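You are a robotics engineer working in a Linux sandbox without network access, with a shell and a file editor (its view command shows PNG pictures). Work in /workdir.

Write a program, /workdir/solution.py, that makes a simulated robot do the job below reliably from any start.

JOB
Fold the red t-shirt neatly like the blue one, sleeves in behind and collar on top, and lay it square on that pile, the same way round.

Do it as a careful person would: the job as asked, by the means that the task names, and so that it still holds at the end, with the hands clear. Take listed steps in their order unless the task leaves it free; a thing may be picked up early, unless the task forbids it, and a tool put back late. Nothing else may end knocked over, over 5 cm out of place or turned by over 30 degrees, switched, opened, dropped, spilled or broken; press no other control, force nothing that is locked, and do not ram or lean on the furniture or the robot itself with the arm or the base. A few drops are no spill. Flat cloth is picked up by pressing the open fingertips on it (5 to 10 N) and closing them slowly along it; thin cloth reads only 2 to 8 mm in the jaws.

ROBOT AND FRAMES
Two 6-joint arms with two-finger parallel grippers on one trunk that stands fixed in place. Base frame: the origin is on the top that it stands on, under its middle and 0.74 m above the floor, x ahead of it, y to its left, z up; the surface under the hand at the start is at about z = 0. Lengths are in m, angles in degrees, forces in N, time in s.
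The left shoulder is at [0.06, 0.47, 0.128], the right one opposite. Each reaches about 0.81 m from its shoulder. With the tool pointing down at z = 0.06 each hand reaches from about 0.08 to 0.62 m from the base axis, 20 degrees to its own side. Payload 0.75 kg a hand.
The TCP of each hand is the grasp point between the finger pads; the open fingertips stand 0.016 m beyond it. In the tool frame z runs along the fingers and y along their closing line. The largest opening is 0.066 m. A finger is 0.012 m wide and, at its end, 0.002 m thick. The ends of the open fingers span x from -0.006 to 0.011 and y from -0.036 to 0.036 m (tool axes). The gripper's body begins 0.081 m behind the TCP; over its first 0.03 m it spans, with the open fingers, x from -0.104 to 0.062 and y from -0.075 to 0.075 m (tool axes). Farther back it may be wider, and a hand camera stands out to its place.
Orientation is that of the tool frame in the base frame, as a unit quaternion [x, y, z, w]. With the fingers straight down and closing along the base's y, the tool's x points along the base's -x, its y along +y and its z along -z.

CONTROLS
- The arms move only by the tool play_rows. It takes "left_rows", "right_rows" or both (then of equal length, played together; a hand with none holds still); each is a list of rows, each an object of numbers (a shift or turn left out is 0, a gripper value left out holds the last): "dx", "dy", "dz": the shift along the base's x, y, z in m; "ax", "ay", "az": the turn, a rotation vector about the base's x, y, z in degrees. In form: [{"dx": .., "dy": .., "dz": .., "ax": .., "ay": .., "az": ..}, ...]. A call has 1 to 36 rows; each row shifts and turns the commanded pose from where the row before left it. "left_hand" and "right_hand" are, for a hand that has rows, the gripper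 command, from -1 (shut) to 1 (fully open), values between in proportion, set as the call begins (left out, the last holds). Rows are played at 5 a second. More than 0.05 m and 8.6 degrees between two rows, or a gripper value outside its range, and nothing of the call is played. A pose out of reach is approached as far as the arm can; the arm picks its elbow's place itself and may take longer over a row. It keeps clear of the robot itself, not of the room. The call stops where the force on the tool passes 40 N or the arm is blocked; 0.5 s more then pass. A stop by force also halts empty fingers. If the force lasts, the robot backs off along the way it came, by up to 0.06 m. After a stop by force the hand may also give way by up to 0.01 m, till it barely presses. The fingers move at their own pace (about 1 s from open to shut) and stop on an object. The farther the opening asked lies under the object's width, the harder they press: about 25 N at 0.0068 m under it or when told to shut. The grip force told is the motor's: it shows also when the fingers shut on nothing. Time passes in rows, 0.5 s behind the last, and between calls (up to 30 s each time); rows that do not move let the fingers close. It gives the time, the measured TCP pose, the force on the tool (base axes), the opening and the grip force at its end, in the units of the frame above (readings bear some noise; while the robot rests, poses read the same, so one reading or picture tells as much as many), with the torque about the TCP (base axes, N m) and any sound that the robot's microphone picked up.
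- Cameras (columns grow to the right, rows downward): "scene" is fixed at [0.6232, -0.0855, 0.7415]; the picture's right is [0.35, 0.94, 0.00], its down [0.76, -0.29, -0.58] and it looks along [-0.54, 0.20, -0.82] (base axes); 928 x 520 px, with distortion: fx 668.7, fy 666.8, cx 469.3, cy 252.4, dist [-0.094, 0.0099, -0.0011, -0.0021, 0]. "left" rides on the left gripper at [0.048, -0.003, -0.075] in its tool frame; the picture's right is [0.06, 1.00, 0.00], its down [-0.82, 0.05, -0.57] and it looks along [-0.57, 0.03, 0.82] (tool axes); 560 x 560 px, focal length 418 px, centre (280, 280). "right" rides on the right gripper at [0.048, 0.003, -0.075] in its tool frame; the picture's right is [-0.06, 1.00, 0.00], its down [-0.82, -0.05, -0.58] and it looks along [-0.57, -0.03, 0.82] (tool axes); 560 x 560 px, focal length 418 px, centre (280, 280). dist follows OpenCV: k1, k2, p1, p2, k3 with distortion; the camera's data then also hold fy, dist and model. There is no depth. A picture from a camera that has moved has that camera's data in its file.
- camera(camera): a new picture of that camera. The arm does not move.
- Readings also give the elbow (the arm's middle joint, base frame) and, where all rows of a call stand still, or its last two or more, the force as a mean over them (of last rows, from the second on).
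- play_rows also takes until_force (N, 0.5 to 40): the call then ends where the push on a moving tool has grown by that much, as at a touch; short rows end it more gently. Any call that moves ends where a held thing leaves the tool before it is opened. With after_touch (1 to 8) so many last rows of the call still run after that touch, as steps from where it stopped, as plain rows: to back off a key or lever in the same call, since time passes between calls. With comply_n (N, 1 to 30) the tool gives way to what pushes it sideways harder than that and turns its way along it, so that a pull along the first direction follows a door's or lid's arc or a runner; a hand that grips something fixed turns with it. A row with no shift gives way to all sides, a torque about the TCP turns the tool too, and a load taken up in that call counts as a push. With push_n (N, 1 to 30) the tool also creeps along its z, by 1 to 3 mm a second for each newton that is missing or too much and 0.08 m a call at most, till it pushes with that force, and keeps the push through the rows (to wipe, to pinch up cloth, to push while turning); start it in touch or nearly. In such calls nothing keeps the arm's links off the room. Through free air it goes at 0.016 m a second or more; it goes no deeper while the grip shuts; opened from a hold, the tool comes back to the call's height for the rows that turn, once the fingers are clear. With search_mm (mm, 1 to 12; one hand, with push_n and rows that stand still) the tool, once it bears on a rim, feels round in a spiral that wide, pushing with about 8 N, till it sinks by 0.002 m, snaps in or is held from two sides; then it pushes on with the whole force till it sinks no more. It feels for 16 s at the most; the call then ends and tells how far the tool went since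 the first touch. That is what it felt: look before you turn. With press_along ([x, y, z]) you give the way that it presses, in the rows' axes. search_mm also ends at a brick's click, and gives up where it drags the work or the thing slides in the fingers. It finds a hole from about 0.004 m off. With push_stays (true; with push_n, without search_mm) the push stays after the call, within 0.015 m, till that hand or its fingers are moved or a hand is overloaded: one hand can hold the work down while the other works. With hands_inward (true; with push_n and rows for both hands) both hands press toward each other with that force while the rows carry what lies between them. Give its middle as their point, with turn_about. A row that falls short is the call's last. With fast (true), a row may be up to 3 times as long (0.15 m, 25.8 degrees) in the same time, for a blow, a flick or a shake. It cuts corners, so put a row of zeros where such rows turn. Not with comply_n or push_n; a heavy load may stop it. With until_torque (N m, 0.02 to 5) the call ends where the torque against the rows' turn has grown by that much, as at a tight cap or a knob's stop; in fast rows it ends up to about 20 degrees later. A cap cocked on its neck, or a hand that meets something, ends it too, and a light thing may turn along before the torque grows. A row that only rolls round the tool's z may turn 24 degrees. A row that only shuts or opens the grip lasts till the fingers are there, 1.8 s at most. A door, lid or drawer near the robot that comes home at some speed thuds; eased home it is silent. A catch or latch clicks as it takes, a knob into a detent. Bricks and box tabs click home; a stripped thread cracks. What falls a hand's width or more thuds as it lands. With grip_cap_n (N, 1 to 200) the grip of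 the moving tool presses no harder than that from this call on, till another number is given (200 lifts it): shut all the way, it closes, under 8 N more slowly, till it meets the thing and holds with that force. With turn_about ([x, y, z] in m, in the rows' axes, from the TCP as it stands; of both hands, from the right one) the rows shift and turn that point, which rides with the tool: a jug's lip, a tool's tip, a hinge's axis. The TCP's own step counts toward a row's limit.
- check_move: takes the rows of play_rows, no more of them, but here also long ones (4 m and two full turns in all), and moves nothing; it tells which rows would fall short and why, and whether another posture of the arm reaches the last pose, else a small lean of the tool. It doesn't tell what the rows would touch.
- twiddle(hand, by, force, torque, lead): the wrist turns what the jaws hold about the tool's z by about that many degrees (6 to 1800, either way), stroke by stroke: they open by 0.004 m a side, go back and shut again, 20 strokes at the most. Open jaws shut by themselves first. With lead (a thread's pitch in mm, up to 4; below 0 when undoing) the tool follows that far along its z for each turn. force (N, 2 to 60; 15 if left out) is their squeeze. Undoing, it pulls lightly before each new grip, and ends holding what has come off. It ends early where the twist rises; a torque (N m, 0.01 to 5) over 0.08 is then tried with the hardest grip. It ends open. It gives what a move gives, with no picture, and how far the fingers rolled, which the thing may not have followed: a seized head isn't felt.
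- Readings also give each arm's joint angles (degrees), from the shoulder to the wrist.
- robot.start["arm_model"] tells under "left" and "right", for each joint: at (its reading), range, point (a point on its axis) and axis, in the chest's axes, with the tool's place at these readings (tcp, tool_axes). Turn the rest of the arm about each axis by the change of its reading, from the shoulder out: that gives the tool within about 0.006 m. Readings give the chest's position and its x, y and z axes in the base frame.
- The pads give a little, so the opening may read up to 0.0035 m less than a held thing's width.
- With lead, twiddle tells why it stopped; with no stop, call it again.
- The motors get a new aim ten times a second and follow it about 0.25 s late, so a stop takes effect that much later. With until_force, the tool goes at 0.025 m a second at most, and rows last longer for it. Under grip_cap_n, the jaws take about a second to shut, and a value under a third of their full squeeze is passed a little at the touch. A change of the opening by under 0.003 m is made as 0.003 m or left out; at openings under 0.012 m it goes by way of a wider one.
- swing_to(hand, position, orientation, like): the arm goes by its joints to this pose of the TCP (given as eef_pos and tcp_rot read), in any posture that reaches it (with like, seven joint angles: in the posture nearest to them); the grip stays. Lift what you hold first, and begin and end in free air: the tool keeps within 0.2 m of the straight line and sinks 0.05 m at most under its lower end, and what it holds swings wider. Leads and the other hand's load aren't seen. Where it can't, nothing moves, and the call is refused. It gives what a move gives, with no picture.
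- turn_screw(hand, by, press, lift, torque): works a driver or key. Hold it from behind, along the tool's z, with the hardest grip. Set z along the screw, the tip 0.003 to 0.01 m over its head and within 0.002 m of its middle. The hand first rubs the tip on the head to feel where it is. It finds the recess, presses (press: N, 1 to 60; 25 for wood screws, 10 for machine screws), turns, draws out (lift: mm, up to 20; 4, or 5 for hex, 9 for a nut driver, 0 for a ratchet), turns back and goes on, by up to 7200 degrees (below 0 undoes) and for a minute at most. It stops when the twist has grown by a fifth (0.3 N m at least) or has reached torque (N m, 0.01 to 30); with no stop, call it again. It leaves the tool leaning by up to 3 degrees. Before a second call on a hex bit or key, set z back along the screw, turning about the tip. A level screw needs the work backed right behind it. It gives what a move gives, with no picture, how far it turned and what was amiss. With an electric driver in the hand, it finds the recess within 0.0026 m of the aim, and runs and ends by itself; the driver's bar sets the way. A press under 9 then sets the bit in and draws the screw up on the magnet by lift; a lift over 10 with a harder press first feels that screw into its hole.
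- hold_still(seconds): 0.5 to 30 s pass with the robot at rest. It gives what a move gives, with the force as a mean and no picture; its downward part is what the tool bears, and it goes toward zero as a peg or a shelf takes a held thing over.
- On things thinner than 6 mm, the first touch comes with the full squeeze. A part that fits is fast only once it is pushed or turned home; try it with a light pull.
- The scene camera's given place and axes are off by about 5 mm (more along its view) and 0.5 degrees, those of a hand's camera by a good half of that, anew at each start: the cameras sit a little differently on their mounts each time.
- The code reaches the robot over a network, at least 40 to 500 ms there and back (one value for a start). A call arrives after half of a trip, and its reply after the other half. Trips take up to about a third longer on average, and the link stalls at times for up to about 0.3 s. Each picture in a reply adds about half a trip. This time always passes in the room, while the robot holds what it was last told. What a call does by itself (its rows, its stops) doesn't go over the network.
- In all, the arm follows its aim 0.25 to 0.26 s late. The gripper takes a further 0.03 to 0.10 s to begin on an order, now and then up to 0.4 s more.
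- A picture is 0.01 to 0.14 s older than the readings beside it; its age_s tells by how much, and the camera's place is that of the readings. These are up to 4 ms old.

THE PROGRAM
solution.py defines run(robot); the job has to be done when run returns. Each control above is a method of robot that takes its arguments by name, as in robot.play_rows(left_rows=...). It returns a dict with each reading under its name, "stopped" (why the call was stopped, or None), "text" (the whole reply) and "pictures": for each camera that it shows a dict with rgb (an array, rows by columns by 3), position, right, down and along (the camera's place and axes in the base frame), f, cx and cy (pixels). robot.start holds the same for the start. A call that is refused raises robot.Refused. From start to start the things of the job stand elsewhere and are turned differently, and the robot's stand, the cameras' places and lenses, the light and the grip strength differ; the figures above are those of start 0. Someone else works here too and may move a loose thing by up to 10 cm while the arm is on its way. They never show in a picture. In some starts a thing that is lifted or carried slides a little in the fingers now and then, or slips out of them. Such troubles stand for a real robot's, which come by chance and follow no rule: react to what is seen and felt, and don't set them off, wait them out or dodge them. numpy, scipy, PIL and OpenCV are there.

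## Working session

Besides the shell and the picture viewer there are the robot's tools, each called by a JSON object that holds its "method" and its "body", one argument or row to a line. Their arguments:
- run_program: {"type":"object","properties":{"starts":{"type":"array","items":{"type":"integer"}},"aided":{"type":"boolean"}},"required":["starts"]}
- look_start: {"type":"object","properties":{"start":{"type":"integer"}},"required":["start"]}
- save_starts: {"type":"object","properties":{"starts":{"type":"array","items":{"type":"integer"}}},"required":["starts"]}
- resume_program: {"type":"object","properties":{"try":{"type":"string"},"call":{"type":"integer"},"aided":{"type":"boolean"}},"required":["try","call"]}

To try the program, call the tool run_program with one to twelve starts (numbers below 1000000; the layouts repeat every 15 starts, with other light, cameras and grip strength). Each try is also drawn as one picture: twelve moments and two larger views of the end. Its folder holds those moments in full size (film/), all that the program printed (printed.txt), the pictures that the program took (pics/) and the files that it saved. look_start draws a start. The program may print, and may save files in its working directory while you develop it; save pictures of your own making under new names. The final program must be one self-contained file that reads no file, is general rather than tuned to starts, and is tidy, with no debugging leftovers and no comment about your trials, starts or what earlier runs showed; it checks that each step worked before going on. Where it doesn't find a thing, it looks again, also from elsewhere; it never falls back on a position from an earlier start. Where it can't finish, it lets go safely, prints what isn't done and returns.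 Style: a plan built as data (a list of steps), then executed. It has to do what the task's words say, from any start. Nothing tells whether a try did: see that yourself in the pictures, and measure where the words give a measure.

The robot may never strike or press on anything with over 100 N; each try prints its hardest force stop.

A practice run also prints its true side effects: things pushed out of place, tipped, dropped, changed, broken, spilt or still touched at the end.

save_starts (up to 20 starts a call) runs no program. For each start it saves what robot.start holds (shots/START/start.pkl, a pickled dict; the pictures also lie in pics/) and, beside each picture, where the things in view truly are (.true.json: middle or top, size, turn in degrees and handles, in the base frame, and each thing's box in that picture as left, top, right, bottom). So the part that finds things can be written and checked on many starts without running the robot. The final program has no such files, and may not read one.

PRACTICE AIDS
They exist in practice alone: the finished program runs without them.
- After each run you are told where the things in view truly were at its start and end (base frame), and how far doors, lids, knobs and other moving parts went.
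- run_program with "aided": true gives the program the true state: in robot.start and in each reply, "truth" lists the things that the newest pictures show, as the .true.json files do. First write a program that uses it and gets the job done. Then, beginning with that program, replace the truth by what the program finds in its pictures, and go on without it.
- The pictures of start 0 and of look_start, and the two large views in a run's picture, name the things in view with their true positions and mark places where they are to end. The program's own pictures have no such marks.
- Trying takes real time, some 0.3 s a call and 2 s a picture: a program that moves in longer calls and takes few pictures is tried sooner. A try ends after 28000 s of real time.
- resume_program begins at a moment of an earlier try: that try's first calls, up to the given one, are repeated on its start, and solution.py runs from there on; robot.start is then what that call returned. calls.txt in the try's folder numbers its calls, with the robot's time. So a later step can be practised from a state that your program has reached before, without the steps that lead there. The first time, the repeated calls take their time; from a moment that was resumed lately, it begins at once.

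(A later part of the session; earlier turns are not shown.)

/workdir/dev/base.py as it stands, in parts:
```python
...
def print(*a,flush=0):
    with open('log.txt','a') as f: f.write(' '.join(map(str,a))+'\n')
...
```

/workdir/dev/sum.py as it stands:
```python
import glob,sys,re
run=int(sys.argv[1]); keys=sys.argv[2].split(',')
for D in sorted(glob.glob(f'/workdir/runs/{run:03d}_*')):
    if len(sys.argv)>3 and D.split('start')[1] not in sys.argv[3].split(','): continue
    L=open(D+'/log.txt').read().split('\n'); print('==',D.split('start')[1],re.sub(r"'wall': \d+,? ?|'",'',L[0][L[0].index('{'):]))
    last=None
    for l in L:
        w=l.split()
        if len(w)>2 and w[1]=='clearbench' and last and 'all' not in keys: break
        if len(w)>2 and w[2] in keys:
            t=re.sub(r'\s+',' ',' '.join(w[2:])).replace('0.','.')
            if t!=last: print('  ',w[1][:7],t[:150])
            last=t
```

```bash
cd /workdir; python3 dev/sum.py 17 side1,laid,home,LAX,SETBACK | grep -v "not in its place" | cut -c1-140; grep returnpile runs/017_start27/log.txt | cut -c1-170 | head -70
```

```text
== 15 {lax: 1}
   foldfir side1 [ .208 -.04 ] [-.999 -.041] .006 waist .080 neck .088 taper -.103
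   lineupp SETBACK the pile would run into the shirt
   layonpi laid [-.005 .003] 4.031 (.195 .189) collar -.002 .790 bare .286 .462
   returnp home [-.064 .113] -2.125
   returnp home [-.048 -.01 ] -.808
   returnp home [-.048 -.01 ] -.808
   returnp home [-.048 -.01 ] -.808
   returnp home [-.048 -.01 ] -.808
   returnp home [-.048 -.01 ] -.808
   returnp home [-.048 -.01 ] -.808
== 16 {lax: 1, slack0: -0.006}
   foldfir side1 [ .215 -.096] [-.996 -.085] .005 waist .080 neck .070 taper .002
   layonpi laid [.011 . ] -2.218 (.197 .161) collar .008 .759 bare .183 .391
   returnp home [-.02 .114] -4.777
   returnp home [-.023 -.007] -2.746
   returnp home [-.023 -.007] -2.746
   returnp home [-.023 -.007] -2.746
== 17 {lax: 1, least: 0.04}
   foldfir side1 [ .209 -.075] [-1. .015] .003 waist .089 neck .092 taper .009
   layonpi laid [-.003 .004] -.842 (.199 .191) collar -.024 .781 bare .162 .371
   returnp home [-.017 .115] -3.125
   returnp home [-.012 -.01 ] -2.942
   returnp home [-.012 -.01 ] -2.942
== 18 {lax: 1, slack0: -0.006, arch: 0.85}
   foldfir side1 [ .208 -.133] [-1. .031] .002 waist .079 neck .092 taper -.072
   layonpi laid [.001 .002] -1.253 (.201 .184) collar -.004 .818 bare .132 .318
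   returnp home [-.029 .119] -1.146
   returnp home [-.019 -.006] -.624
   returnp home [-.008 -.004] 1.057
== 19 {lax: 1, slack0: -0.006}
   foldfir side1 [ .208 -.028] [-1. -.002] .002 waist .091 neck .092 taper .004
   lineupp SETBACK the pile would run into the shirt
   layonpi laid [-.001 .007] -.265 (.197 .194) collar -.014 .723 bare .234 .448
   returnp home [-.024 .118] -.543
== 21 {lax: 1}
   foldfir side1 [.207 .041] [-1. .002] .002 waist .080 neck .085 taper -.030
   layonpi laid [-.009 -.007] -6.424 (.197 .193) collar -.014 .688 bare .343 .578
   returnp home [-.066 .118] -4.434
   returnp home [-.051 -. ] -.510
   returnp home [.001 .002] 1.303
== 22 {lax: 1, slack0: -0.006, least: 0.04}
   foldfir side1 [ .211 -.13 ] [-1. -.008] .005 waist .081 neck .085 taper -.028
   lineupp SETBACK the pile would run into the shirt
   layonpi laid [-.002 -.007] -2.426 (.193 .188) collar .002 .745 bare .150 .335
   returnp home [-.049 .122] -15.376
   returnp home [-.068 .014] -12.389
   returnp home [-.068 .014] -12.389
   returnp home [-.068 .014] -12.389
   returnp home [-.068 .014] -12.389
   returnp home [-.068 .014] -12.389
   returnp home [-.068 .014] -12.389
== 23 {lax: 1}
   foldfir side1 [ .205 -.074] [-1. .009] .003 waist .083 neck .084 taper -.024
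   layonpi laid [-.003 -.001] -1.899 (.195 .182) collar .006 .701 bare .184 .396
   returnp home [-.043 .115] -2.146
== 25 {lax: 1, slack0: -0.006, arch: 0.85}
   foldfir side1 [ .219 -.019] [-.998 .061] .005 waist .073 neck .063 taper .028
   foldacr SETBACK a pinch caught no cloth
   lineupp SETBACK the pile would run into the shirt
   layonpi laid [ .004 -.004] -6.934 (.206 .163) collar .003 .631 bare .290 .509
   returnp home [-.057 .115] -2.997
   returnp home [-.051 -.006] -3.581
   returnp home [-.051 -.006] -3.581
   returnp home [-.051 -.006] -3.581
   returnp home [-.051 -.006] -3.581
   returnp home [-.051 -.006] -3.581
   returnp home [-.051 -.006] -3.581
== 26 {lax: 1}
   foldfir side1 [.215 .108] [-1. .006] .005 waist .116 neck .092 taper .043
   foldfir LAX the first side fold is crooked
   foldsec side1 [.215 .108] [-1. .006] .005 waist .116 neck .092 taper .043
   foldsec LAX the first side fold is crooked
   foldsec LAX the folded shirt is not as wide as the pile
   layonpi laid [-.009 .001] 3.637 (.209 .223) collar -.005 .705 bare .278 .494
   layonpi LAX the shirt is not square on the pile
   returnp home [-.11 .255] 12.421
   returnp home [-.11 .255] 12.686
   returnp home [-.032 .097] -6.203
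   returnp home [-.005 -.006] 3.788
== 27 {lax: 1, slack0: -0.006}
   foldfir side1 [ .213 -.033] [-.999 -.033] .002 waist .078 neck .082 taper -.028
   layonpi laid [-.004 .002] 1.141 (.192 .180) collar -.013 .751 bare .304 .505
   returnp home [-.064 .121] -4.979
   returnp home [-.062 .004] -3.619
   returnp home [-.062 .004] -3.619
   returnp home [-.062 .004] -3.619
   returnp home [-.062 .004] -3.619
   returnp home [-.062 .004] -3.619
   returnp home [-.062 .004] -3.619
== 29 {lax: 1}
   foldfir side1 [ .207 -.05 ] [-1. -.031] .004 waist .083 neck .083 taper .011
   lineupp SETBACK the pile would run into the shirt
   layonpi laid [-.002 -.011] -5.654 (.204 .190) collar .009 .725 bare .231 .443
   returnp home [-.064 .126] -4.139
   returnp home [-.061 .003] -3.474
   returnp home [-.061 .003] -3.474
   returnp home [-.061 .003] -3.474
   returnp home [-.061 .003] -3.474
   returnp home [-.061 .003] -3.474
   returnp home [-.061 .003] -3.474
[1414] returnpile begin
[1417] returnpile #169 t308 l [0.325 0.302 0.343] [ 0  7 -1] e [-5  2 13] F [-1 -2  2] w66.0 
[1419] returnpile #170 t310 r [0.24  0.007 0.159] [-85   3  -5] e [-5 -3 -1] F [-2 -8 -3] w66.0 
[1421] returnpile #171 t311 r [0.246 0.013 0.064] [-86   1 -11] e [1 2 4] F [0 2 1] w66.0 
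[1422] returnpile moved 0.000
[1425] returnpile #173 t314 r [0.245 0.011 0.011] [-86   1 -12] e [0 0 0] F [0 2 1] w66.0 
[1425] returnpile #174 t314 r [0.245 0.011 0.01 ] [-86   1 -12] e [ 0  0 -1] F [0 1 2] w66.0 
[1430] returnpile #175 t316 r [ 0.249 -0.01   0.004] [-86   0 -13] e [-6  3 -7] F [ 2 10  1] w66.0 
[1453] returnpile #176 t318 r [ 0.269 -0.041  0.008] [-88   0 -13] e [ 4 -4 -3] F [ 3  8 -1] w66.0 
[1471] returnpile #177 t320 r [ 0.273 -0.059  0.013] [-88   1 -12] e [-1  0  2] F [ 3  7 -2] w66.0 
[1495] returnpile #178 t322 r [ 0.288 -0.085  0.011] [-88   1 -12] e [0 0 0] F [ 3  7 -1] w66.0 
[1520] returnpile #179 t323 r [ 0.302 -0.111  0.011] [-89   0 -12] e [1 0 0] F [ 2  6 -1] w66.0 
[1543] returnpile #180 t325 r [ 0.315 -0.136  0.012] [-90   0 -12] e [0 0 1] F [ 3  6 -2] w66.0 
[1590] returnpile #181 t327 r [ 0.329 -0.16   0.014] [-90   0 -11] e [0 1 3] F [2 5 0] w66.0 
[1606] returnpile #182 t328 r [ 0.331 -0.136  0.106] [-91   0 -12] e [ 4 -6 -8] F [ 0  0 -2] w66.0 
[1614] returnpile #183 t333 r [ 0.348 -0.163  0.439] [210  33  31] e [ 2 10  9] F [2 3 4] w66.0 
[1616] returnpile #184 truth {'corners': [[0.219, -0.33, 0.05], [0.388, -0.355, 0.047], [0.404, -0.185, 0.056], [0.232, -0.171, 0.051]], 'top_z': 0.084, 'own_corners': [[
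[1616] returnpile slabs (([ 0.316 -0.257] -93.000) ([ 0.324 -0.255] -93.000))
[1624] returnpile #185 t340 r [ 0.444 -0.312  0.431] [-141   42   19] e [ 3 -1  1] F [4 2 5] w66.0 
[1625] returnpile #186 truth {'corners': [[0.219, -0.33, 0.05], [0.388, -0.355, 0.047], [0.404, -0.185, 0.056], [0.232, -0.171, 0.051]], 'top_z': 0.084, 'own_corners': [[
[1625] returnpile slabs (([ 0.316 -0.257] -93.000) ([ 0.324 -0.255] -93.000))
[1626] returnpile pile ([ 0.32  -0.259] [ 0.996 -0.087] 0.190 0.171)
[1626] returnpile home [-0.064  0.121] -4.979
[1626] returnpile SETBACK the pile is not in its place 
[1627] returnpile #187 t341 l [0.326 0.304 0.34 ] [0 7 0] e [0 0 0] F [ 0 -1  0] w66.0 r [ 0.444 -0.312  0.431] [-141   42   19] e [0 0 0] F [4 2 4] w66.0 
[1628] returnpile #188 t342 l [0.326 0.304 0.34 ] [0 7 0] e [0 0 0] F [0 0 0] w66.0 r [ 0.444 -0.313  0.431] [-141   42   19] e [0 0 0] F [3 2 4] w66.0 
[1628] returnpile begin
[1632] returnpile #189 t344 r [ 0.287 -0.143  0.163] [-96  -1 -12] e [-3 -7  3] F [-4 -5 -3] w66.0 
[1634] returnpile #190 t346 r [ 0.291 -0.134  0.065] [-95  -1 -11] e [0 2 5] F [1 0 2] w66.0 
[1635] returnpile moved 0.000
[1639] returnpile #192 t348 r [ 0.29  -0.136  0.011] [-95  -1 -12] e [0 0 0] F [1 1 2] w66.0 
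[1640] returnpile #193 t349 r [ 0.29  -0.136  0.01 ] [-95  -1 -12] e [ 0  0 -1] F [1 1 2] w66.0 
[1656] returnpile #194 t351 r [ 0.29  -0.163  0.004] [-94  -1 -13] e [-4  0 -7] F [ 3  5 -1] w66.0 
[1718] returnpile #195 t353 r [ 0.299 -0.189  0.011] [-93  -1 -12] e [0 1 0] F [ 2  5 -1] w66.0 
[1757] returnpile #196 t355 r [ 0.302 -0.217  0.012] [-93  -1 -12] e [0 0 1] F [ 2  5 -1] w66.0 
[1799] returnpile #197 t356 r [ 0.308 -0.238  0.012] [-92   0 -12] e [1 0 1] F [ 3  5 -1] w66.0 
[1850] returnpile #198 t358 r [ 0.312 -0.258  0.011] [-91   0 -12] e [0 0 0] F [ 3  5 -2] w66.0 
[1908] returnpile #199 t359 r [ 0.316 -0.277  0.012] [-90   0 -12] e [0 1 1] F [ 3  4 -2] w66.0 
[1932] returnpile #200 t360 r [ 0.32  -0.254  0.104] [-90  -1 -13] e [ 1 -7 -7] F [ 0  0 -2] w66.0 
[1936] returnpile #201 t362 r [ 0.416 -0.251  0.433] [-133   33   19] e [2 9 5] F [-3 -1 -3] w66.0 
[1938] returnpile #202 truth {'corners': [[0.223, -0.45, 0.05], [0.392, -0.473, 0.047], [0.406, -0.303, 0.056], [0.234, -0.291, 0.051]], 'top_z': 0.084, 'own_corners': [[
[1938] returnpile slabs (([ 0.319 -0.374] -92.000) ([ 0.324 -0.255] -93.000))
[1938] returnpile pile ([ 0.322 -0.376] [ 0.998 -0.063] 0.190 0.171)
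[1938] returnpile home [-0.062  0.004] -3.619
[1938] returnpile SETBACK the pile is not in its place 
[1941] returnpile #203 t364 l [0.326 0.304 0.34 ] [0 7 0] e [0 0 0] F [-1 -1  0] w66.0 r [ 0.417 -0.251  0.434] [-134   33   19] e [1 0 1] F [-2 -1 -2] w66.0 
[1943] returnpile #204 t365 l [0.326 0.304 0.34 ] [-1  7  0] e [0 0 0] F [ 0  0 -1] w66.0 r [ 0.417 -0.251  0.434] [-133   33   19] e [0 0 0] F [-2  0 -2] w66.0 
[1943] returnpile begin
[1943] returnpile home [-0.062  0.004] -3.619
[1943] returnpile SETBACK the pile is not in its place 
[1945] returnpile #205 t366 l [0.326 0.304 0.34 ] [-1  7  0] e [0 0 0] F [1 0 1] w66.0 r [ 0.417 -0.251  0.434] [-133   33   19] e [0 0 0] F [0 0 0] w66.0 
[1947] returnpile #206 t366 l [0.326 0.304 0.34 ] [-1  7  0] e [0 0 0] F [-1  0 -1] w66.0 r [ 0.417 -0.251  0.434] [-133   33   19] e [0 0 0] F [-1  1  0] w66.0 
[1947] returnpile begin
[1947] returnpile home [-0.062  0.004] -3.619
[1947] returnpile SETBACK the pile is not in its place 
[1948] returnpile #207 t367 l [0.326 0.304 0.34 ] [-1  7  0] e [0 0 0] F [0 0 0] w66.0 r [ 0.417 -0.251  0.434] [-133   33   19] e [0 0 0] F [-1  0  0] w66.0 
[1950] returnpile #208 t368 l [0.326 0.304 0.34 ] [-1  7  0] e [0 0 0] F [0 0 0] w66.0 r [ 0.417 -0.251  0.434] [-133   33   19] e [0 0 0] F [0 0 0] w66.0 
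[1950] returnpile begin
[1950] returnpile home [-0.062  0.004] -3.619
[1950] returnpile SETBACK the pile is not in its place 
[1952] returnpile #209 t369 l [0.326 0.304 0.34 ] [-1  7  0] e [0 0 0] F [ 0 -1  0] w66.0 r [ 0.417 -0.251  0.434] [-133   33   19] e [0 0 0] F [0 0 0] w66.0 
[1953] returnpile #210 t370 l [0.326 0.304 0.34 ] [-1  7  0] e [0 0 0] F [-1  0  0] w66.0 r [ 0.417 -0.251  0.434] [-133   33   19] e [0 0 0] F [ 0 -1  0] w66.0 
[1953] returnpile begin
[1953] returnpile home [-0.062  0.004] -3.619
[1953] returnpile SETBACK the pile is not in its place 
[1955] returnpile #211 t370 l [0.326 0.304 0.34 ] [-1  7  0] e [0 0 0] F [0 0 0] w66.0 r [ 0.417 -0.251  0.435] [-133   33   19] e [0 0 0] F [0 0 0] w66.0 
[1957] returnpile #212 t371 l [0.326 0.304 0.34 ] [-1  7  0] e [0 0 0] F [-1  0  0] w66.0 r [ 0.417 -0.251  0.435] [-133   33   19] e [0 0 0] F [-1  1 -1] w66.0 
[1957] returnpile begin
[1957] returnpile home [-0.062  0.004] -3.619
[1957] returnpile SETBACK the pile is not in its place 
```

```bash
cd /workdir/dev && python3 top.py 6 320 .14 17::foldacross,layonpile@-1
```

```text
(no output)
```

View /workdir/pics/m.png

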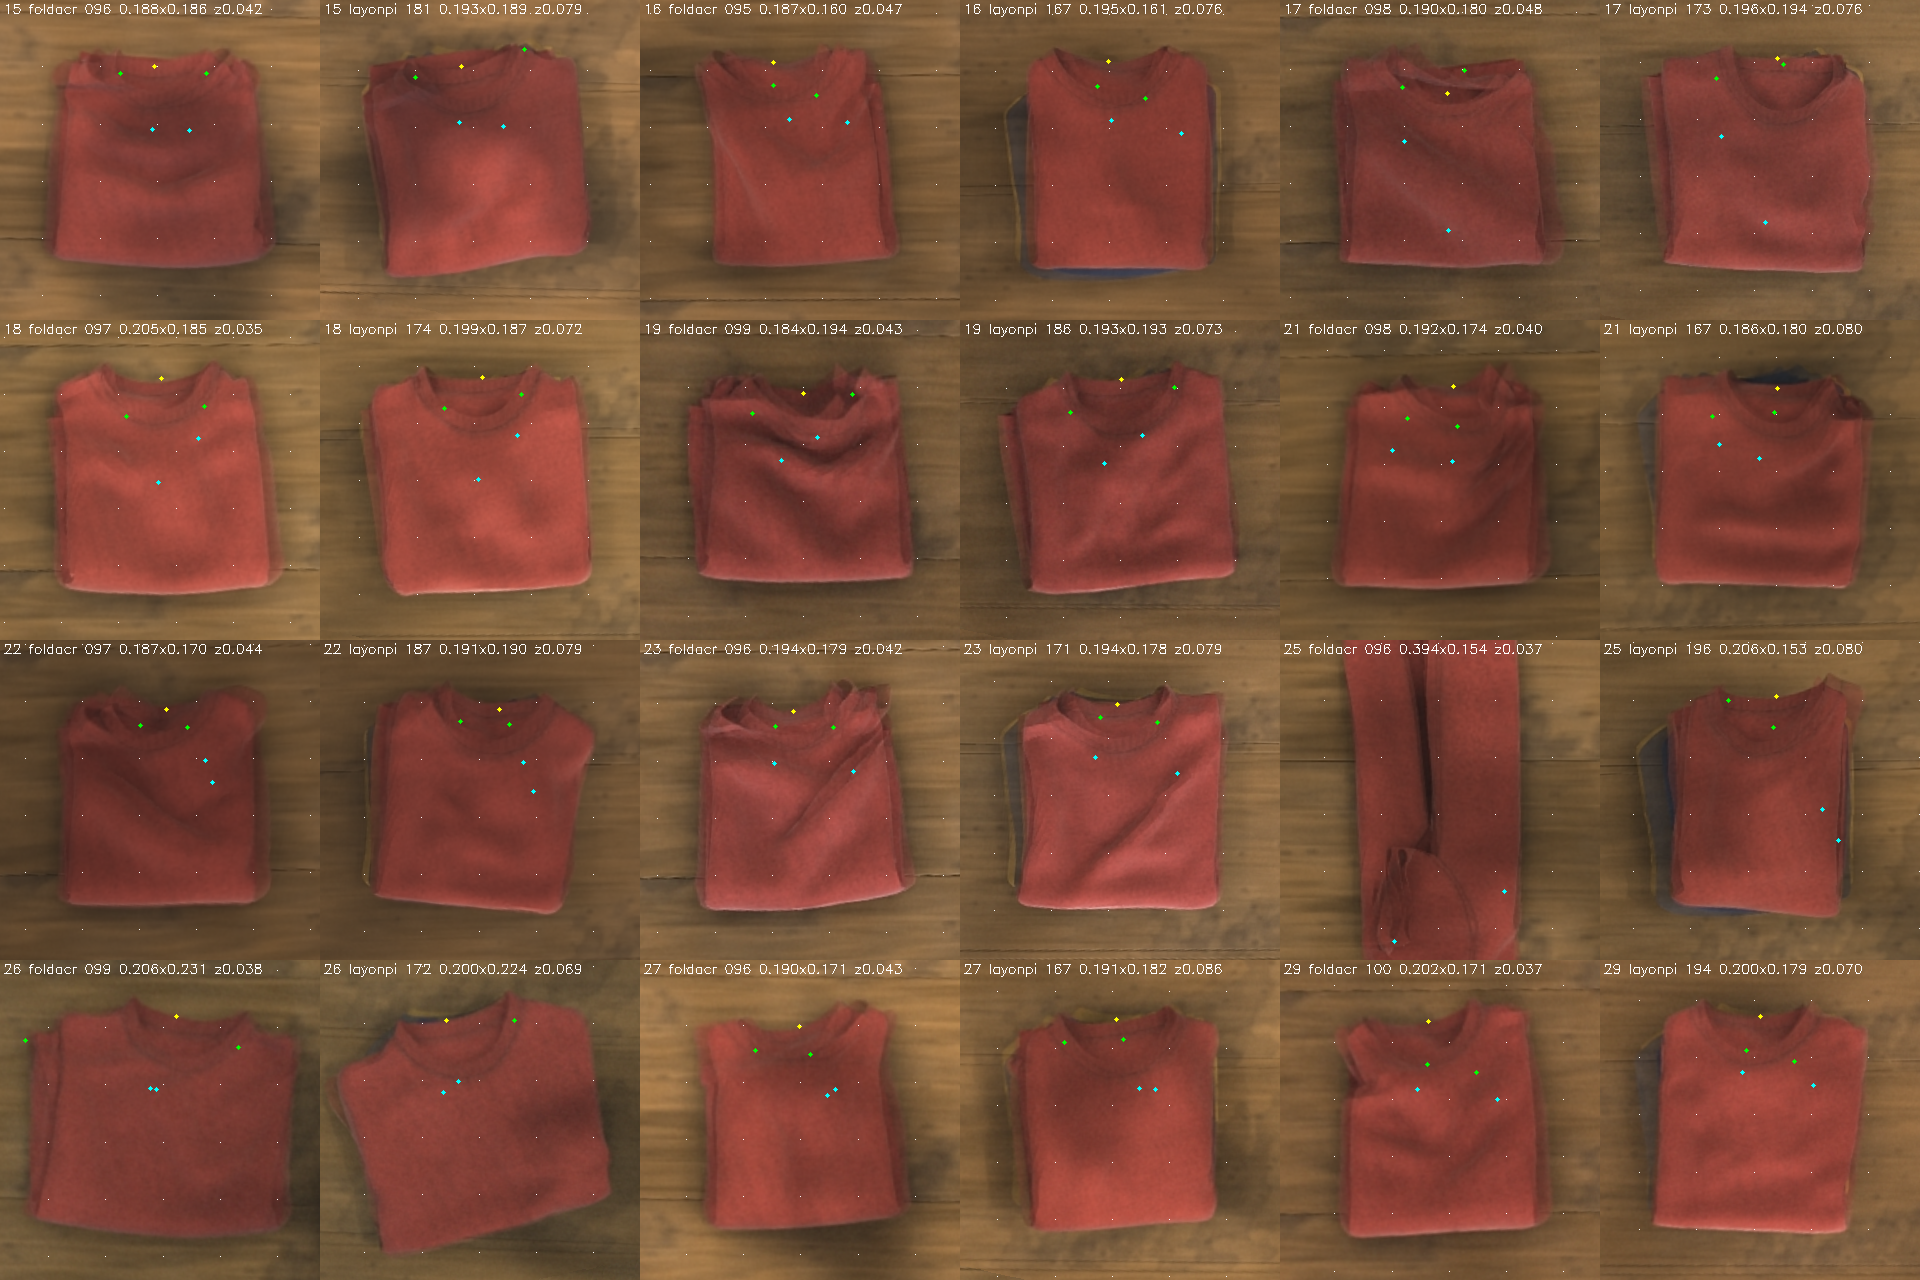

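```bash
cd /workdir/dev && cat > push.py <<'E'
import re,glob,sys,numpy as np
np.set_printoptions(precision=0,suppress=True)
for D in sorted(glob.glob('/workdir/runs/%03d_*'%int(sys.argv[1]))):
    if len(sys.argv)>2 and D.split('start')[1] not in sys.argv[2].split(','): continue
    print('==',D.split('start')[1]); P=None; R=[]
    for l in open(D+'/log.txt'):
        w=l.split()
        if len(w)<3: continue
        if w[2]=='pile':
            a,b=[np.array(x.split(),float) for x in re.findall(r'\[([^\]]*)\]',l)[1:3]]; h=np.degrees(np.arctan2(b[1],b[0]))
            if R and P: print('  ',w[1][:6],R[0][0],'from',1000*P[0],'finger',1000*(R[-1][1]-R[0][1])[:2],'pile',1000*(a-P[0]),'yaw %d>%d'%(R[0][2][0],R[-1][2][0]),'head %.0f>%.0f'%(P[1],h),'z %d..%d'%(1000*min(r[1][2] for r in R),1000*max(r[1][2] for r in R)),'F',max(np.abs(r[3]).max() for r in R))
            P=(a,h); R=[]
        elif w[1] in('lineuppile','fetchpile','returnpile','clearbench','pushpileout'):
            m=re.findall(r' ([lr]) \[([^\]]*)\] \[([^\]]*)\] e \[[^\]]*\] F \[([^\]]*)\]',l)
            if len(m)==1:
                r=[m[0][0]]+[np.array(x.split(),float) for x in m[0][1:]]
                if r[1][2]<.03: R.append(r)
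E
python3 push.py 17; grep returnpile ../runs/017_start26/log.txt | cut -c1-130 | grep -v truth | head -30
```

```text
== 15
   lineup r from [ 382. -388.] finger [-31. 101.] pile [-15.  68.] yaw 90>90 head 0>4 z 4..13 F 5.0
   lineup r from [ 366. -320.] finger [-83.   0.] pile [-69.  -7.] yaw 6>0 head 6>10 z 3..17 F 8.0
   fetchp r from [ 297. -327.] finger [-15. 251.] pile [-20. 219.] yaw 99>90 head 10>6 z 9..12 F 4.0
   return r from [ 277. -108.] finger [  98. -175.] pile [  41. -167.] yaw -84>-90 head 6>-2 z 2..13 F 9.0
   return r from [ 318. -275.] finger [  38. -131.] pile [  16. -123.] yaw -92>-90 head -2>-1 z 5..14 F 6.0
== 16
   lineup r from [ 332. -533.] finger [-30. 249.] pile [-27. 222.] yaw 90>90 head 1>0 z 7..12 F 4.0
   fetchp r from [ 305. -311.] finger [-12. 232.] pile [  5. 200.] yaw 90>90 head 0>3 z 8..12 F 5.0
   return r from [ 310. -111.] finger [  27. -325.] pile [   2. -308.] yaw -88>-89 head 3>-4 z 3..14 F 8.0
   return r from [ 312. -419.] finger [  15. -134.] pile [  -3. -121.] yaw -93>-89 head -4>-2 z 7..12 F 4.0
== 17
   lineup r from [ 384. -537.] finger [-91. 251.] pile [-67. 221.] yaw 90>90 head 0>1 z 3..12 F 5.0
   fetchp r from [ 317. -316.] finger [-27. 234.] pile [ -3. 209.] yaw 92>90 head 1>3 z 8..12 F 4.0
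   return r from [ 314. -107.] finger [  84. -331.] pile [  53. -315.] yaw -88>-90 head 3>-3 z 2..15 F 9.0
   return r from [ 367. -422.] finger [  13. -137.] pile [   5. -125.] yaw -93>-90 head -3>-3 z 6..12 F 4.0
== 18
   lineup r from [ 378. -581.] finger [-84. 297.] pile [-72. 271.] yaw 90>90 head 0>4 z 4..12 F 5.0
   fetchp r from [ 306. -310.] finger [-19. 228.] pile [-10. 204.] yaw 94>90 head 4>5 z 9..12 F 5.0
   return r from [ 296. -106.] finger [  98. -374.] pile [  53. -356.] yaw -85>-90 head 5>-1 z 2..14 F 10.0
   return r from [ 349. -462.] finger [  29. -139.] pile [  10. -125.] yaw -91>-90 head -1>-1 z 6..13 F 5.0
   return r from [ 359. -587.] finger [38.  4.] pile [11.  2.] yaw 0>0 head -1>1 z 10..11 F 3.0
== 19
   lineup r from [ 383. -435.] finger [-54. 147.] pile [-40. 117.] yaw 92>90 head 1>6 z 6..12 F 5.0
   lineup r from [ 343. -317.] finger [-60.   1.] pile [-49.  -7.] yaw 7>3 head 7>10 z 5..13 F 6.0
   fetchp r from [ 294. -324.] finger [-12. 247.] pile [-24. 219.] yaw 99>90 head 10>8 z 9..12 F 4.0
   return r from [ 270. -105.] finger [ 132. -223.] pile [  88. -212.] yaw -82>-88 head 8>1 z 4..14 F 8.0
== 21
   lineup r from [ 389. -285.] finger [-104.   28.] pile [-79.   0.] yaw 2>0 head 2>7 z 4..13 F 9.0
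   fetchp r from [ 310. -285.] finger [-25. 285.] pile [-12. 261.] yaw 97>90 head 7>4 z 8..13 F 5.0
   return l from [298. -24.] finger [  72. -161.] pile [  25. -144.] yaw -86>-88 head 4>-2 z 8..12 F 9.0
   return r from [ 323. -168.] finger [  32. -137.] pile [  14. -118.] yaw -92>-88 head -2>1 z 5..13 F 9.0
   return r from [ 337. -286.] finger [70. -2.] pile [53.  3.] yaw 2>2 head 1>3 z 9..12 F 4.0
== 22
   lineup r from [ 385. -576.] finger [-93. 290.] pile [-52. 271.] yaw 90>90 head 0>-4 z 5..13 F 5.0
   lineup r from [ 334. -307.] finger [-47.   8.] pile [-30.   8.] yaw -4>-1 head -4>-8 z 4..12 F 5.0
   fetchp r from [ 304. -299.] finger [  0. 222.] pile [ 11. 201.] yaw 82>90 head -8>-4 z 8..12 F 4.0
   return r from [315. -98.] finger [  76. -383.] pile [  21. -356.] yaw -94>-90 head -4>-15 z 2..14 F 11.0
   return r from [ 336. -454.] finger [ -11. -134.] pile [ -19. -108.] yaw -105>-95 head -15>-12 z 6..13 F 4.0
== 23
   lineup r from [ 383. -534.] finger [-90. 244.] pile [-60. 219.] yaw 90>90 head 0>0 z 5..13 F 6.0
   fetchp r from [ 323. -315.] finger [-32. 234.] pile [-27. 207.] yaw 90>90 head 0>1 z 7..14 F 4.0
   return r from [ 296. -108.] finger [ 101. -328.] pile [  44. -311.] yaw -88>-90 head 1>-2 z 4..13 F 10.0
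== 25
   lineup r from [ 380. -430.] finger [-54. 142.] pile [-29. 121.] yaw 92>90 head 1>0 z 8..14 F 6.0
   lineup r from [ 351. -309.] finger [-65.   5.] pile [-55.   1.] yaw 0>0 head 0>-1 z 1..14 F 6.0
   fetchp r from [ 296. -308.] finger [  0. 229.] pile [  5. 201.] yaw 89>90 head -1>3 z 8..12 F 4.0
   return r from [ 301. -107.] finger [  94. -221.] pile [  21. -209.] yaw -88>-89 head 3>-1 z 5..14 F 9.0
   return r from [ 322. -316.] finger [  37. -136.] pile [   6. -120.] yaw -91>-88 head -1>-2 z 6..12 F 4.0
== 26
   lineup r from [ 384. -189.] finger [-100.   35.] pile [-84.   9.] yaw 0>0 head 0>3 z 4..13 F 10.0
   fetchp r from [ 300. -180.] finger [-10. 268.] pile [-25. 239.] yaw 93>90 head 3>12 z 7..12 F 6.0
   return l from [274.  66.] finger [ 121. -146.] pile [  78. -158.] yaw -77>-90 head 13>-6 z 9..11 F 5.0
   return r from [352. -92.] finger [  12. -121.] pile [  27. -103.] yaw -96>-90 head -6>4 z 3..16 F 10.0
== 27
   lineup r from [ 384. -380.] finger [-96.  32.] pile [-81.   4.] yaw 0>0 head 0>6 z 7..13 F 8.0
   fetchp r from [ 303. -376.] finger [-17. 297.] pile [-10. 270.] yaw 97>90 head 6>4 z 9..11 F 4.0
   return r from [ 293. -106.] finger [  84. -171.] pile [  27. -153.] yaw -86>-90 head 4>-5 z 4..14 F 10.0
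   return r from [ 320. -259.] finger [  26. -141.] pile [   2. -117.] yaw -95>-90 head -5>-4 z 4..12 F 5.0
== 29
   lineup r from [ 385. -480.] finger [-60. 185.] pile [-17. 167.] yaw 90>90 head 0>-8 z 5..15 F 10.0
   lineup r from [ 368. -313.] finger [-81.  22.] pile [-70.  15.] yaw -7>-1 head -8>-8 z 3..13 F 7.0
   fetchp r from [ 298. -298.] finger [  9. 219.] pile [ -1. 203.] yaw 83>90 head -8>1 z 8..11 F 4.0
   return r from [297. -95.] finger [ 102. -286.] pile [  24. -259.] yaw -89>-90 head 1>-4 z 1..15 F 9.0
   return r from [ 321. -354.] finger [  30. -146.] pile [   3. -123.] yaw -94>-90 head -4>-3 z 8..12 F 5.0
[1387] returnpile begin
[1390] returnpile #174 t302 r [ 0.329 -0.298  0.34 ] [0 8 1] e [-1  1 10] F [0 1 1] w66.0 
[1394] returnpile #175 t306 l [0.209 0.171 0.167] [-77   1 -11] e [-1  1  7] F [0 0 2] w65.8 
[1396] returnpile #176 t307 l [0.212 0.171 0.061] [-78   3 -11] e [1 1 1] F [1 0 1] w65.8 
[1398] returnpile moved 0.158
[1401] returnpile #178 t308 l [0.2   0.2   0.149] [-79   2 -10] e [ -5   0 -12] F [-1  0 -2] w65.8 
[1403] returnpile #179 t312 l [0.343 0.162 0.435] [-212   31  -35] e [ 3 -4  4] F [-3  2 -3] w65.8 
[1404] returnpile pile ([0.274 0.066] [0.977 0.215] 0.190 0.174)
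[1404] returnpile home [-0.11   0.255] 12.421
[1404] returnpile SETBACK the pile is not in its place 
[1406] returnpile #181 t313 l [0.344 0.162 0.437] [-212   31  -36] e [1 0 2] F [-3  2 -4] w65.8 r [ 0.329 -0.3    0.338] [0 8 0] e
[1407] returnpile #182 t314 l [0.345 0.162 0.437] [-212   31  -36] e [1 0 0] F [-1  0 -1] w65.8 r [ 0.329 -0.3    0.338] [0 8 0] e
[1407] returnpile begin
[1410] returnpile #183 t317 l [0.21  0.18  0.164] [-77   3 -10] e [1 4 4] F [0 0 2] w65.8 
[1411] returnpile #184 t318 l [0.208 0.174 0.062] [-77   2 -12] e [-1 -1  2] F [0 0 2] w65.8 
[1412] returnpile moved 0.131
[1414] returnpile #186 t320 l [0.197 0.204 0.149] [-78   1 -11] e [ -4   0 -13] F [ 0  0 -2] w65.8 
[1417] returnpile #187 t323 l [0.347 0.166 0.433] [-212   31  -35] e [ 4 -4  2] F [-3  2 -3] w65.8 
[1418] returnpile pile ([0.274 0.066] [0.976 0.22 ] 0.190 0.174)
[1418] returnpile home [-0.11   0.255] 12.686
[1418] returnpile SETBACK the pile is not in its place 
[1419] returnpile #189 t324 l [0.348 0.165 0.434] [-212   31  -36] e [0 0 1] F [-2  1 -5] w65.8 r [ 0.329 -0.3    0.337] [0 8 0] e
[1421] returnpile #190 t325 l [0.348 0.166 0.433] [-210   31  -35] e [0 0 0] F [-2  2 -4] w65.8 r [ 0.329 -0.3    0.337] [0 8 0] e
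[1421] returnpile begin
[1424] returnpile #191 t328 l [0.209 0.18  0.169] [-77   3  -9] e [1 4 9] F [0 0 2] w65.8 
[1425] returnpile #192 t330 l [0.205 0.175 0.06 ] [-77   2 -12] e [-3 -1  0] F [-1 -1  2] w65.8 
[1442] returnpile #193 t332 l [0.208 0.176 0.01 ] [-77   3 -12] e [ 0  1 -1] F [-1 -1  3] w65.8 
[1449] returnpile #194 t333 l [0.208 0.177 0.009] [-78   3 -12] e [ 0  2 -2] F [-1  2  0] w65.8 
[1465] returnpile #195 t335 l [0.219 0.158 0.009] [-78   2 -11] e [-3  3 -2] F [-3  3  1] w65.8 
[1489] returnpile #196 t337 l [0.238 0.134 0.011] [-80   2 -12] e [ 2 -1  0] F [-3  4  1] w65.8 
```

```bash
cd /workdir && for s in 26 25 16 19; do echo == $s; grep "layflat.*truth" runs/017_start$s/log.txt | tail -1 | cut -c130-330; grep "layflat hem\|layflat front" runs/017_start$s/log.txt | tail -2 | cut -c1-90; grep "foldfirstside #" runs/017_start$s/log.txt | grep -v truth | sed -n '4,11p' | cut -c22-200; done; cd dev; python3 top.py 6 320 .27 17:26,25,16:layflat,=nearfoldfirstside@0_2,foldfirstside,foldsecondside,turnlengthwise
```

```text
== 26
, 'top_z': 0.034, 'own_corners': [[0.146, 0.267, 0.022], [0.148, -0.004, 0.016], [0.455, 0.003, 0.017], [0.432, 0.345, 0.008]], 'lies_open': 0.9, 'neck': [0.513, 0.133, 0.002]}
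[377] layflat hem [0.147 0.137] [-1.     0.017] 0.005 0.268 (([ 0.056 -0.998] 0.004) ([-0.
[377] layflat front skew 0.013 (0.028 0.034)
45 t82 l [0.482 0.044 0.005] [-179   12    0] e [ 0  0 -9] F [ 1 -1  2] w49.7 r [0.167 0.038 0.004] [2 0 0] e [ 0  1 -5] F [0 0 6] w49.7 
46 t84 l [0.484 0.043 0.002] [-179   13    0] e [ 2 -1 -3] F [0 0 8] w49.9 r [0.167 0.038 0.004] [2 0 0] e [0 0 0] F [1 0 8] w49.7 
47 t85 l [0.484 0.043 0.002] [-179   13    0] e [0 0 0] F [-1  0  8] w49.9 r [0.167 0.038 0.004] [2 0 0] e [0 0 0] F [ 0 -1  8] w49.7 
48 t90 l [0.485 0.042 0.001] [-179   13   -1] e [ 1  0 -1] F [ 3 -2  8] w3.7 r [0.166 0.038 0.003] [2 0 0] e [-1  0 -1] F [ 0 -2  7] w4.0 
49 t98 l [0.553 0.266 0.366] [-90  29 -22] e [-2 -6 -6] F [-4  1 -2] w3.7 r [ 0.553 -0.053  0.358] [90 38 42] e [ -1   3 -14] F [-6 -4 -4] w3.7 
50 t101 l [0.236 0.274 0.018] [-90  20   2] e [0 3 9] F [1 0 1] w3.7 r [ 0.234 -0.061  0.024] [90 31 11] e [-1 -5 15] F [0 0 2] w3.7 
51 t102 l [0.234 0.279 0.015] [-90  20   3] e [-2  4 -3] F [-1  2  0] w19.8 r [ 0.236 -0.061  0.023] [90 31 11] e [ 1 -1 -1] F [0 0 1] w19.8 
52 t104 l [0.2   0.281 0.089] [-90  17   8] e [ 1  2 -7] F [ 1  0 -2] w19.8 r [ 0.199 -0.066  0.088] [90 31  9] e [ -2  -4 -14] F [ 1  0 -3] w19.8 
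== 25
], 'top_z': 0.023, 'own_corners': [[0.147, 0.103, 0.017], [0.133, -0.173, 0.016], [0.42, -0.278, 0.008], [0.434, 0.148, 0.015]], 'lies_open': 0.98, 'neck': [0.509, -0.066, 0.002]}
[356] layflat hem [ 0.132 -0.051] [-0.998  0.057] 0.002 0.287 (([-0.054 -0.999] 0.003) ([0
[356] layflat front skew -0.005 (0.036 0.033)
43 t80 l [0.162 0.047 0.003] [-5  0  0] e [ 0 -1 -8] F [ 0 -1  3] w49.8 r [0.471 0.028 0.009] [186  30   4] e [ 2  2 -3] F [-1 -2  5] w50.0 
44 t81 l [0.162 0.046 0.002] [-5  0 -1] e [ 0 -1 -1] F [-1  4 10] w49.5 r [0.471 0.028 0.009] [186  30   4] e [1 0 0] F [1 3 8] w50.0 
45 t86 l [0.162 0.046 0.002] [-5  0 -1] e [0 0 0] F [ 0  0 11] w4.0 r [0.472 0.028 0.009] [186  30   4] e [0 0 0] F [-3 -4  7] w3.7 
46 t94 l [0.554 0.134 0.354] [-90  33 -32] e [ -1  -8 -17] F [-7  2 -5] w3.7 r [ 0.55  -0.174  0.357] [100  31  28] e [ -5   8 -15] F [-7 -3 -6] w3.5 
47 t98 l [0.233 0.139 0.025] [-92  31 -13] e [-2 -2 15] F [ 1 -9  1] w3.5 r [ 0.237 -0.179  0.028] [101  32  12] e [ 1  1 18] F [2 8 2] w3.5 
48 t99 l [0.237 0.149 0.02 ] [-91  31 -11] e [ 4  9 -4] F [-1  0  1] w19.5 r [ 0.236 -0.176  0.028] [101  31  13] e [-1  3  1] F [-1  2 -1] w20.5 
49 t101 l [0.206 0.155 0.093] [-90  32  -9] e [ 4  6 -8] F [ 1  0 -4] w19.5 r [ 0.207 -0.194  0.094] [100  32   9] e [  6 -17 -14] F [ 0  0 -3] w20.5 
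50 t105 l [0.276 0.114 0.479] [ 80   6 -67] e [-4 -6  4] F [-3  1 -5] w66.0 r [ 0.277 -0.114  0.476] [-83   5  62] e [-3  7  2] F [-3 -1 -4] w66.0 
== 16
, 'top_z': 0.033, 'own_corners': [[0.149, 0.093, 0.019], [0.139, -0.179, 0.021], [0.373, -0.243, 0.001], [0.434, 0.135, 0.007]], 'lies_open': 0.92, 'neck': [0.499, -0.086, 0.002]}
[368] layflat hem [ 0.125 -0.06 ] [-0.997  0.081] 0.003 0.286 (([-0.068 -0.998] 0.004) ([0
[369] layflat front skew 0.000 (0.035 0.049)
43 t81 l [0.159 0.025 0.003] [-5  0 -1] e [ 0 -1 -6] F [ 0 -2  6] w49.8 r [0.465 0.004 0.006] [185  22   2] e [ 2  1 -1] F [0 0 6] w49.5 
44 t82 l [0.159 0.025 0.003] [-5  0 -1] e [0 0 0] F [0 3 8] w49.8 r [0.465 0.004 0.006] [186  22   2] e [0 0 0] F [-1  0  8] w49.5 
45 t88 l [0.159 0.025 0.003] [-5  0 -1] e [0 0 0] F [-2  1  7] w4.1 r [0.465 0.002 0.006] [185  21   2] e [ 0 -2  0] F [-2 -3  5] w4.1 
46 t95 l [0.555 0.083 0.361] [-90  36 -39] e [  0  -7 -10] F [-4  2 -2] w3.7 r [ 0.553 -0.222  0.361] [100  30  24] e [ -2   7 -11] F [-5 -1 -3] w3.9 
47 t99 l [0.234 0.086 0.022] [-91  31 -12] e [-1 -3 13] F [ 1 -6  1] w3.7 r [ 0.239 -0.232  0.028] [100  29   9] e [ 3 -3 19] F [0 6 1] w3.9 
48 t101 l [0.237 0.092 0.019] [-91  31 -11] e [ 3  6 -3] F [ 0 -1  2] w19.7 r [ 0.236 -0.241  0.019] [101  27   5] e [-3 -8 -9] F [-2 -2  0] w19.9 
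49 t102 l [0.202 0.1   0.084] [-90  31  -9] e [ -1   7 -15] F [ 0  1 -2] w19.7 r [ 0.204 -0.24   0.094] [100  25   0] e [ 3  1 -5] F [ 1  0 -2] w19.9 
50 t106 l [0.265 0.106 0.48 ] [ 79   6 -70] e [ 1 -4  3] F [-3  2 -3] w66.0 r [ 0.297 -0.127  0.472] [-84   5  58] e [ 2  4 -1] F [-3 -1 -4] w65.6 
== 19
], 'top_z': 0.022, 'own_corners': [[0.136, 0.09, 0.022], [0.136, -0.181, 0.012], [0.433, -0.263, 0.009], [0.423, 0.159, 0.001]], 'lies_open': 0.97, 'neck': [0.505, -0.049, 0.002]}
[388] layflat hem [ 0.125 -0.048] [-1.    -0.027] 0.003 0.289 (([ 0.032 -1.   ] 0.002) ([0
[388] layflat front skew -0.011 (0.041 0.032)
46 t87 l [0.148 0.038 0.003] [-1  0  0] e [-1  0 -8] F [ 0 -1  4] w49.9 r [0.463 0.037 0.003] [190  30   5] e [ 1  1 -5] F [ 0 -1  4] w49.9 
47 t88 l [0.148 0.038 0.002] [-1  0  0] e [ 0  0 -1] F [ 0  2 10] w50.3 r [0.465 0.038 0.002] [190  30   6] e [1 1 0] F [1 2 6] w49.9 
48 t94 l [0.148 0.037 0.002] [-1  0  0] e [ 0 -1  0] F [1 2 9] w4.0 r [0.464 0.039 0.002] [190  30   6] e [ 0  0 -1] F [-1  0  6] w4.6 
49 t102 l [0.551 0.137 0.357] [-90  33 -32] e [ -3  -6 -14] F [-4  1 -2] w3.7 r [ 0.558 -0.182  0.362] [100  31  29] e [  3   1 -10] F [-3  0 -2] w4.3 
50 t106 l [0.238 0.147 0.022] [-90  32 -11] e [ 3  4 12] F [ 1 -3  2] w3.7 r [ 0.234 -0.185  0.02 ] [100  31  10] e [-1 -2 11] F [2 2 2] w4.3 
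51 t107 l [0.238 0.148 0.021] [-90  31 -11] e [-1  1 -1] F [1 0 1] w19.6 r [ 0.235 -0.187  0.019] [100  32  10] e [ 1 -2 -1] F [1 0 1] w20.3 
52 t108 l [0.202 0.154 0.092] [-90  31  -9] e [-1  5 -9] F [ 0  0 -3] w19.6 r [ 0.199 -0.191  0.092] [100  31   9] e [-1 -4 -7] F [ 0 -1 -2] w20.3 
53 t112 l [0.268 0.104 0.476] [ 82   5 -63] e [ 1 -8  1] F [-3  2 -4] w66.0 r [ 0.254 -0.098  0.472] [-85   4  61] e [ 2  6 -1] F [-2 -1 -4] w66.0 
```

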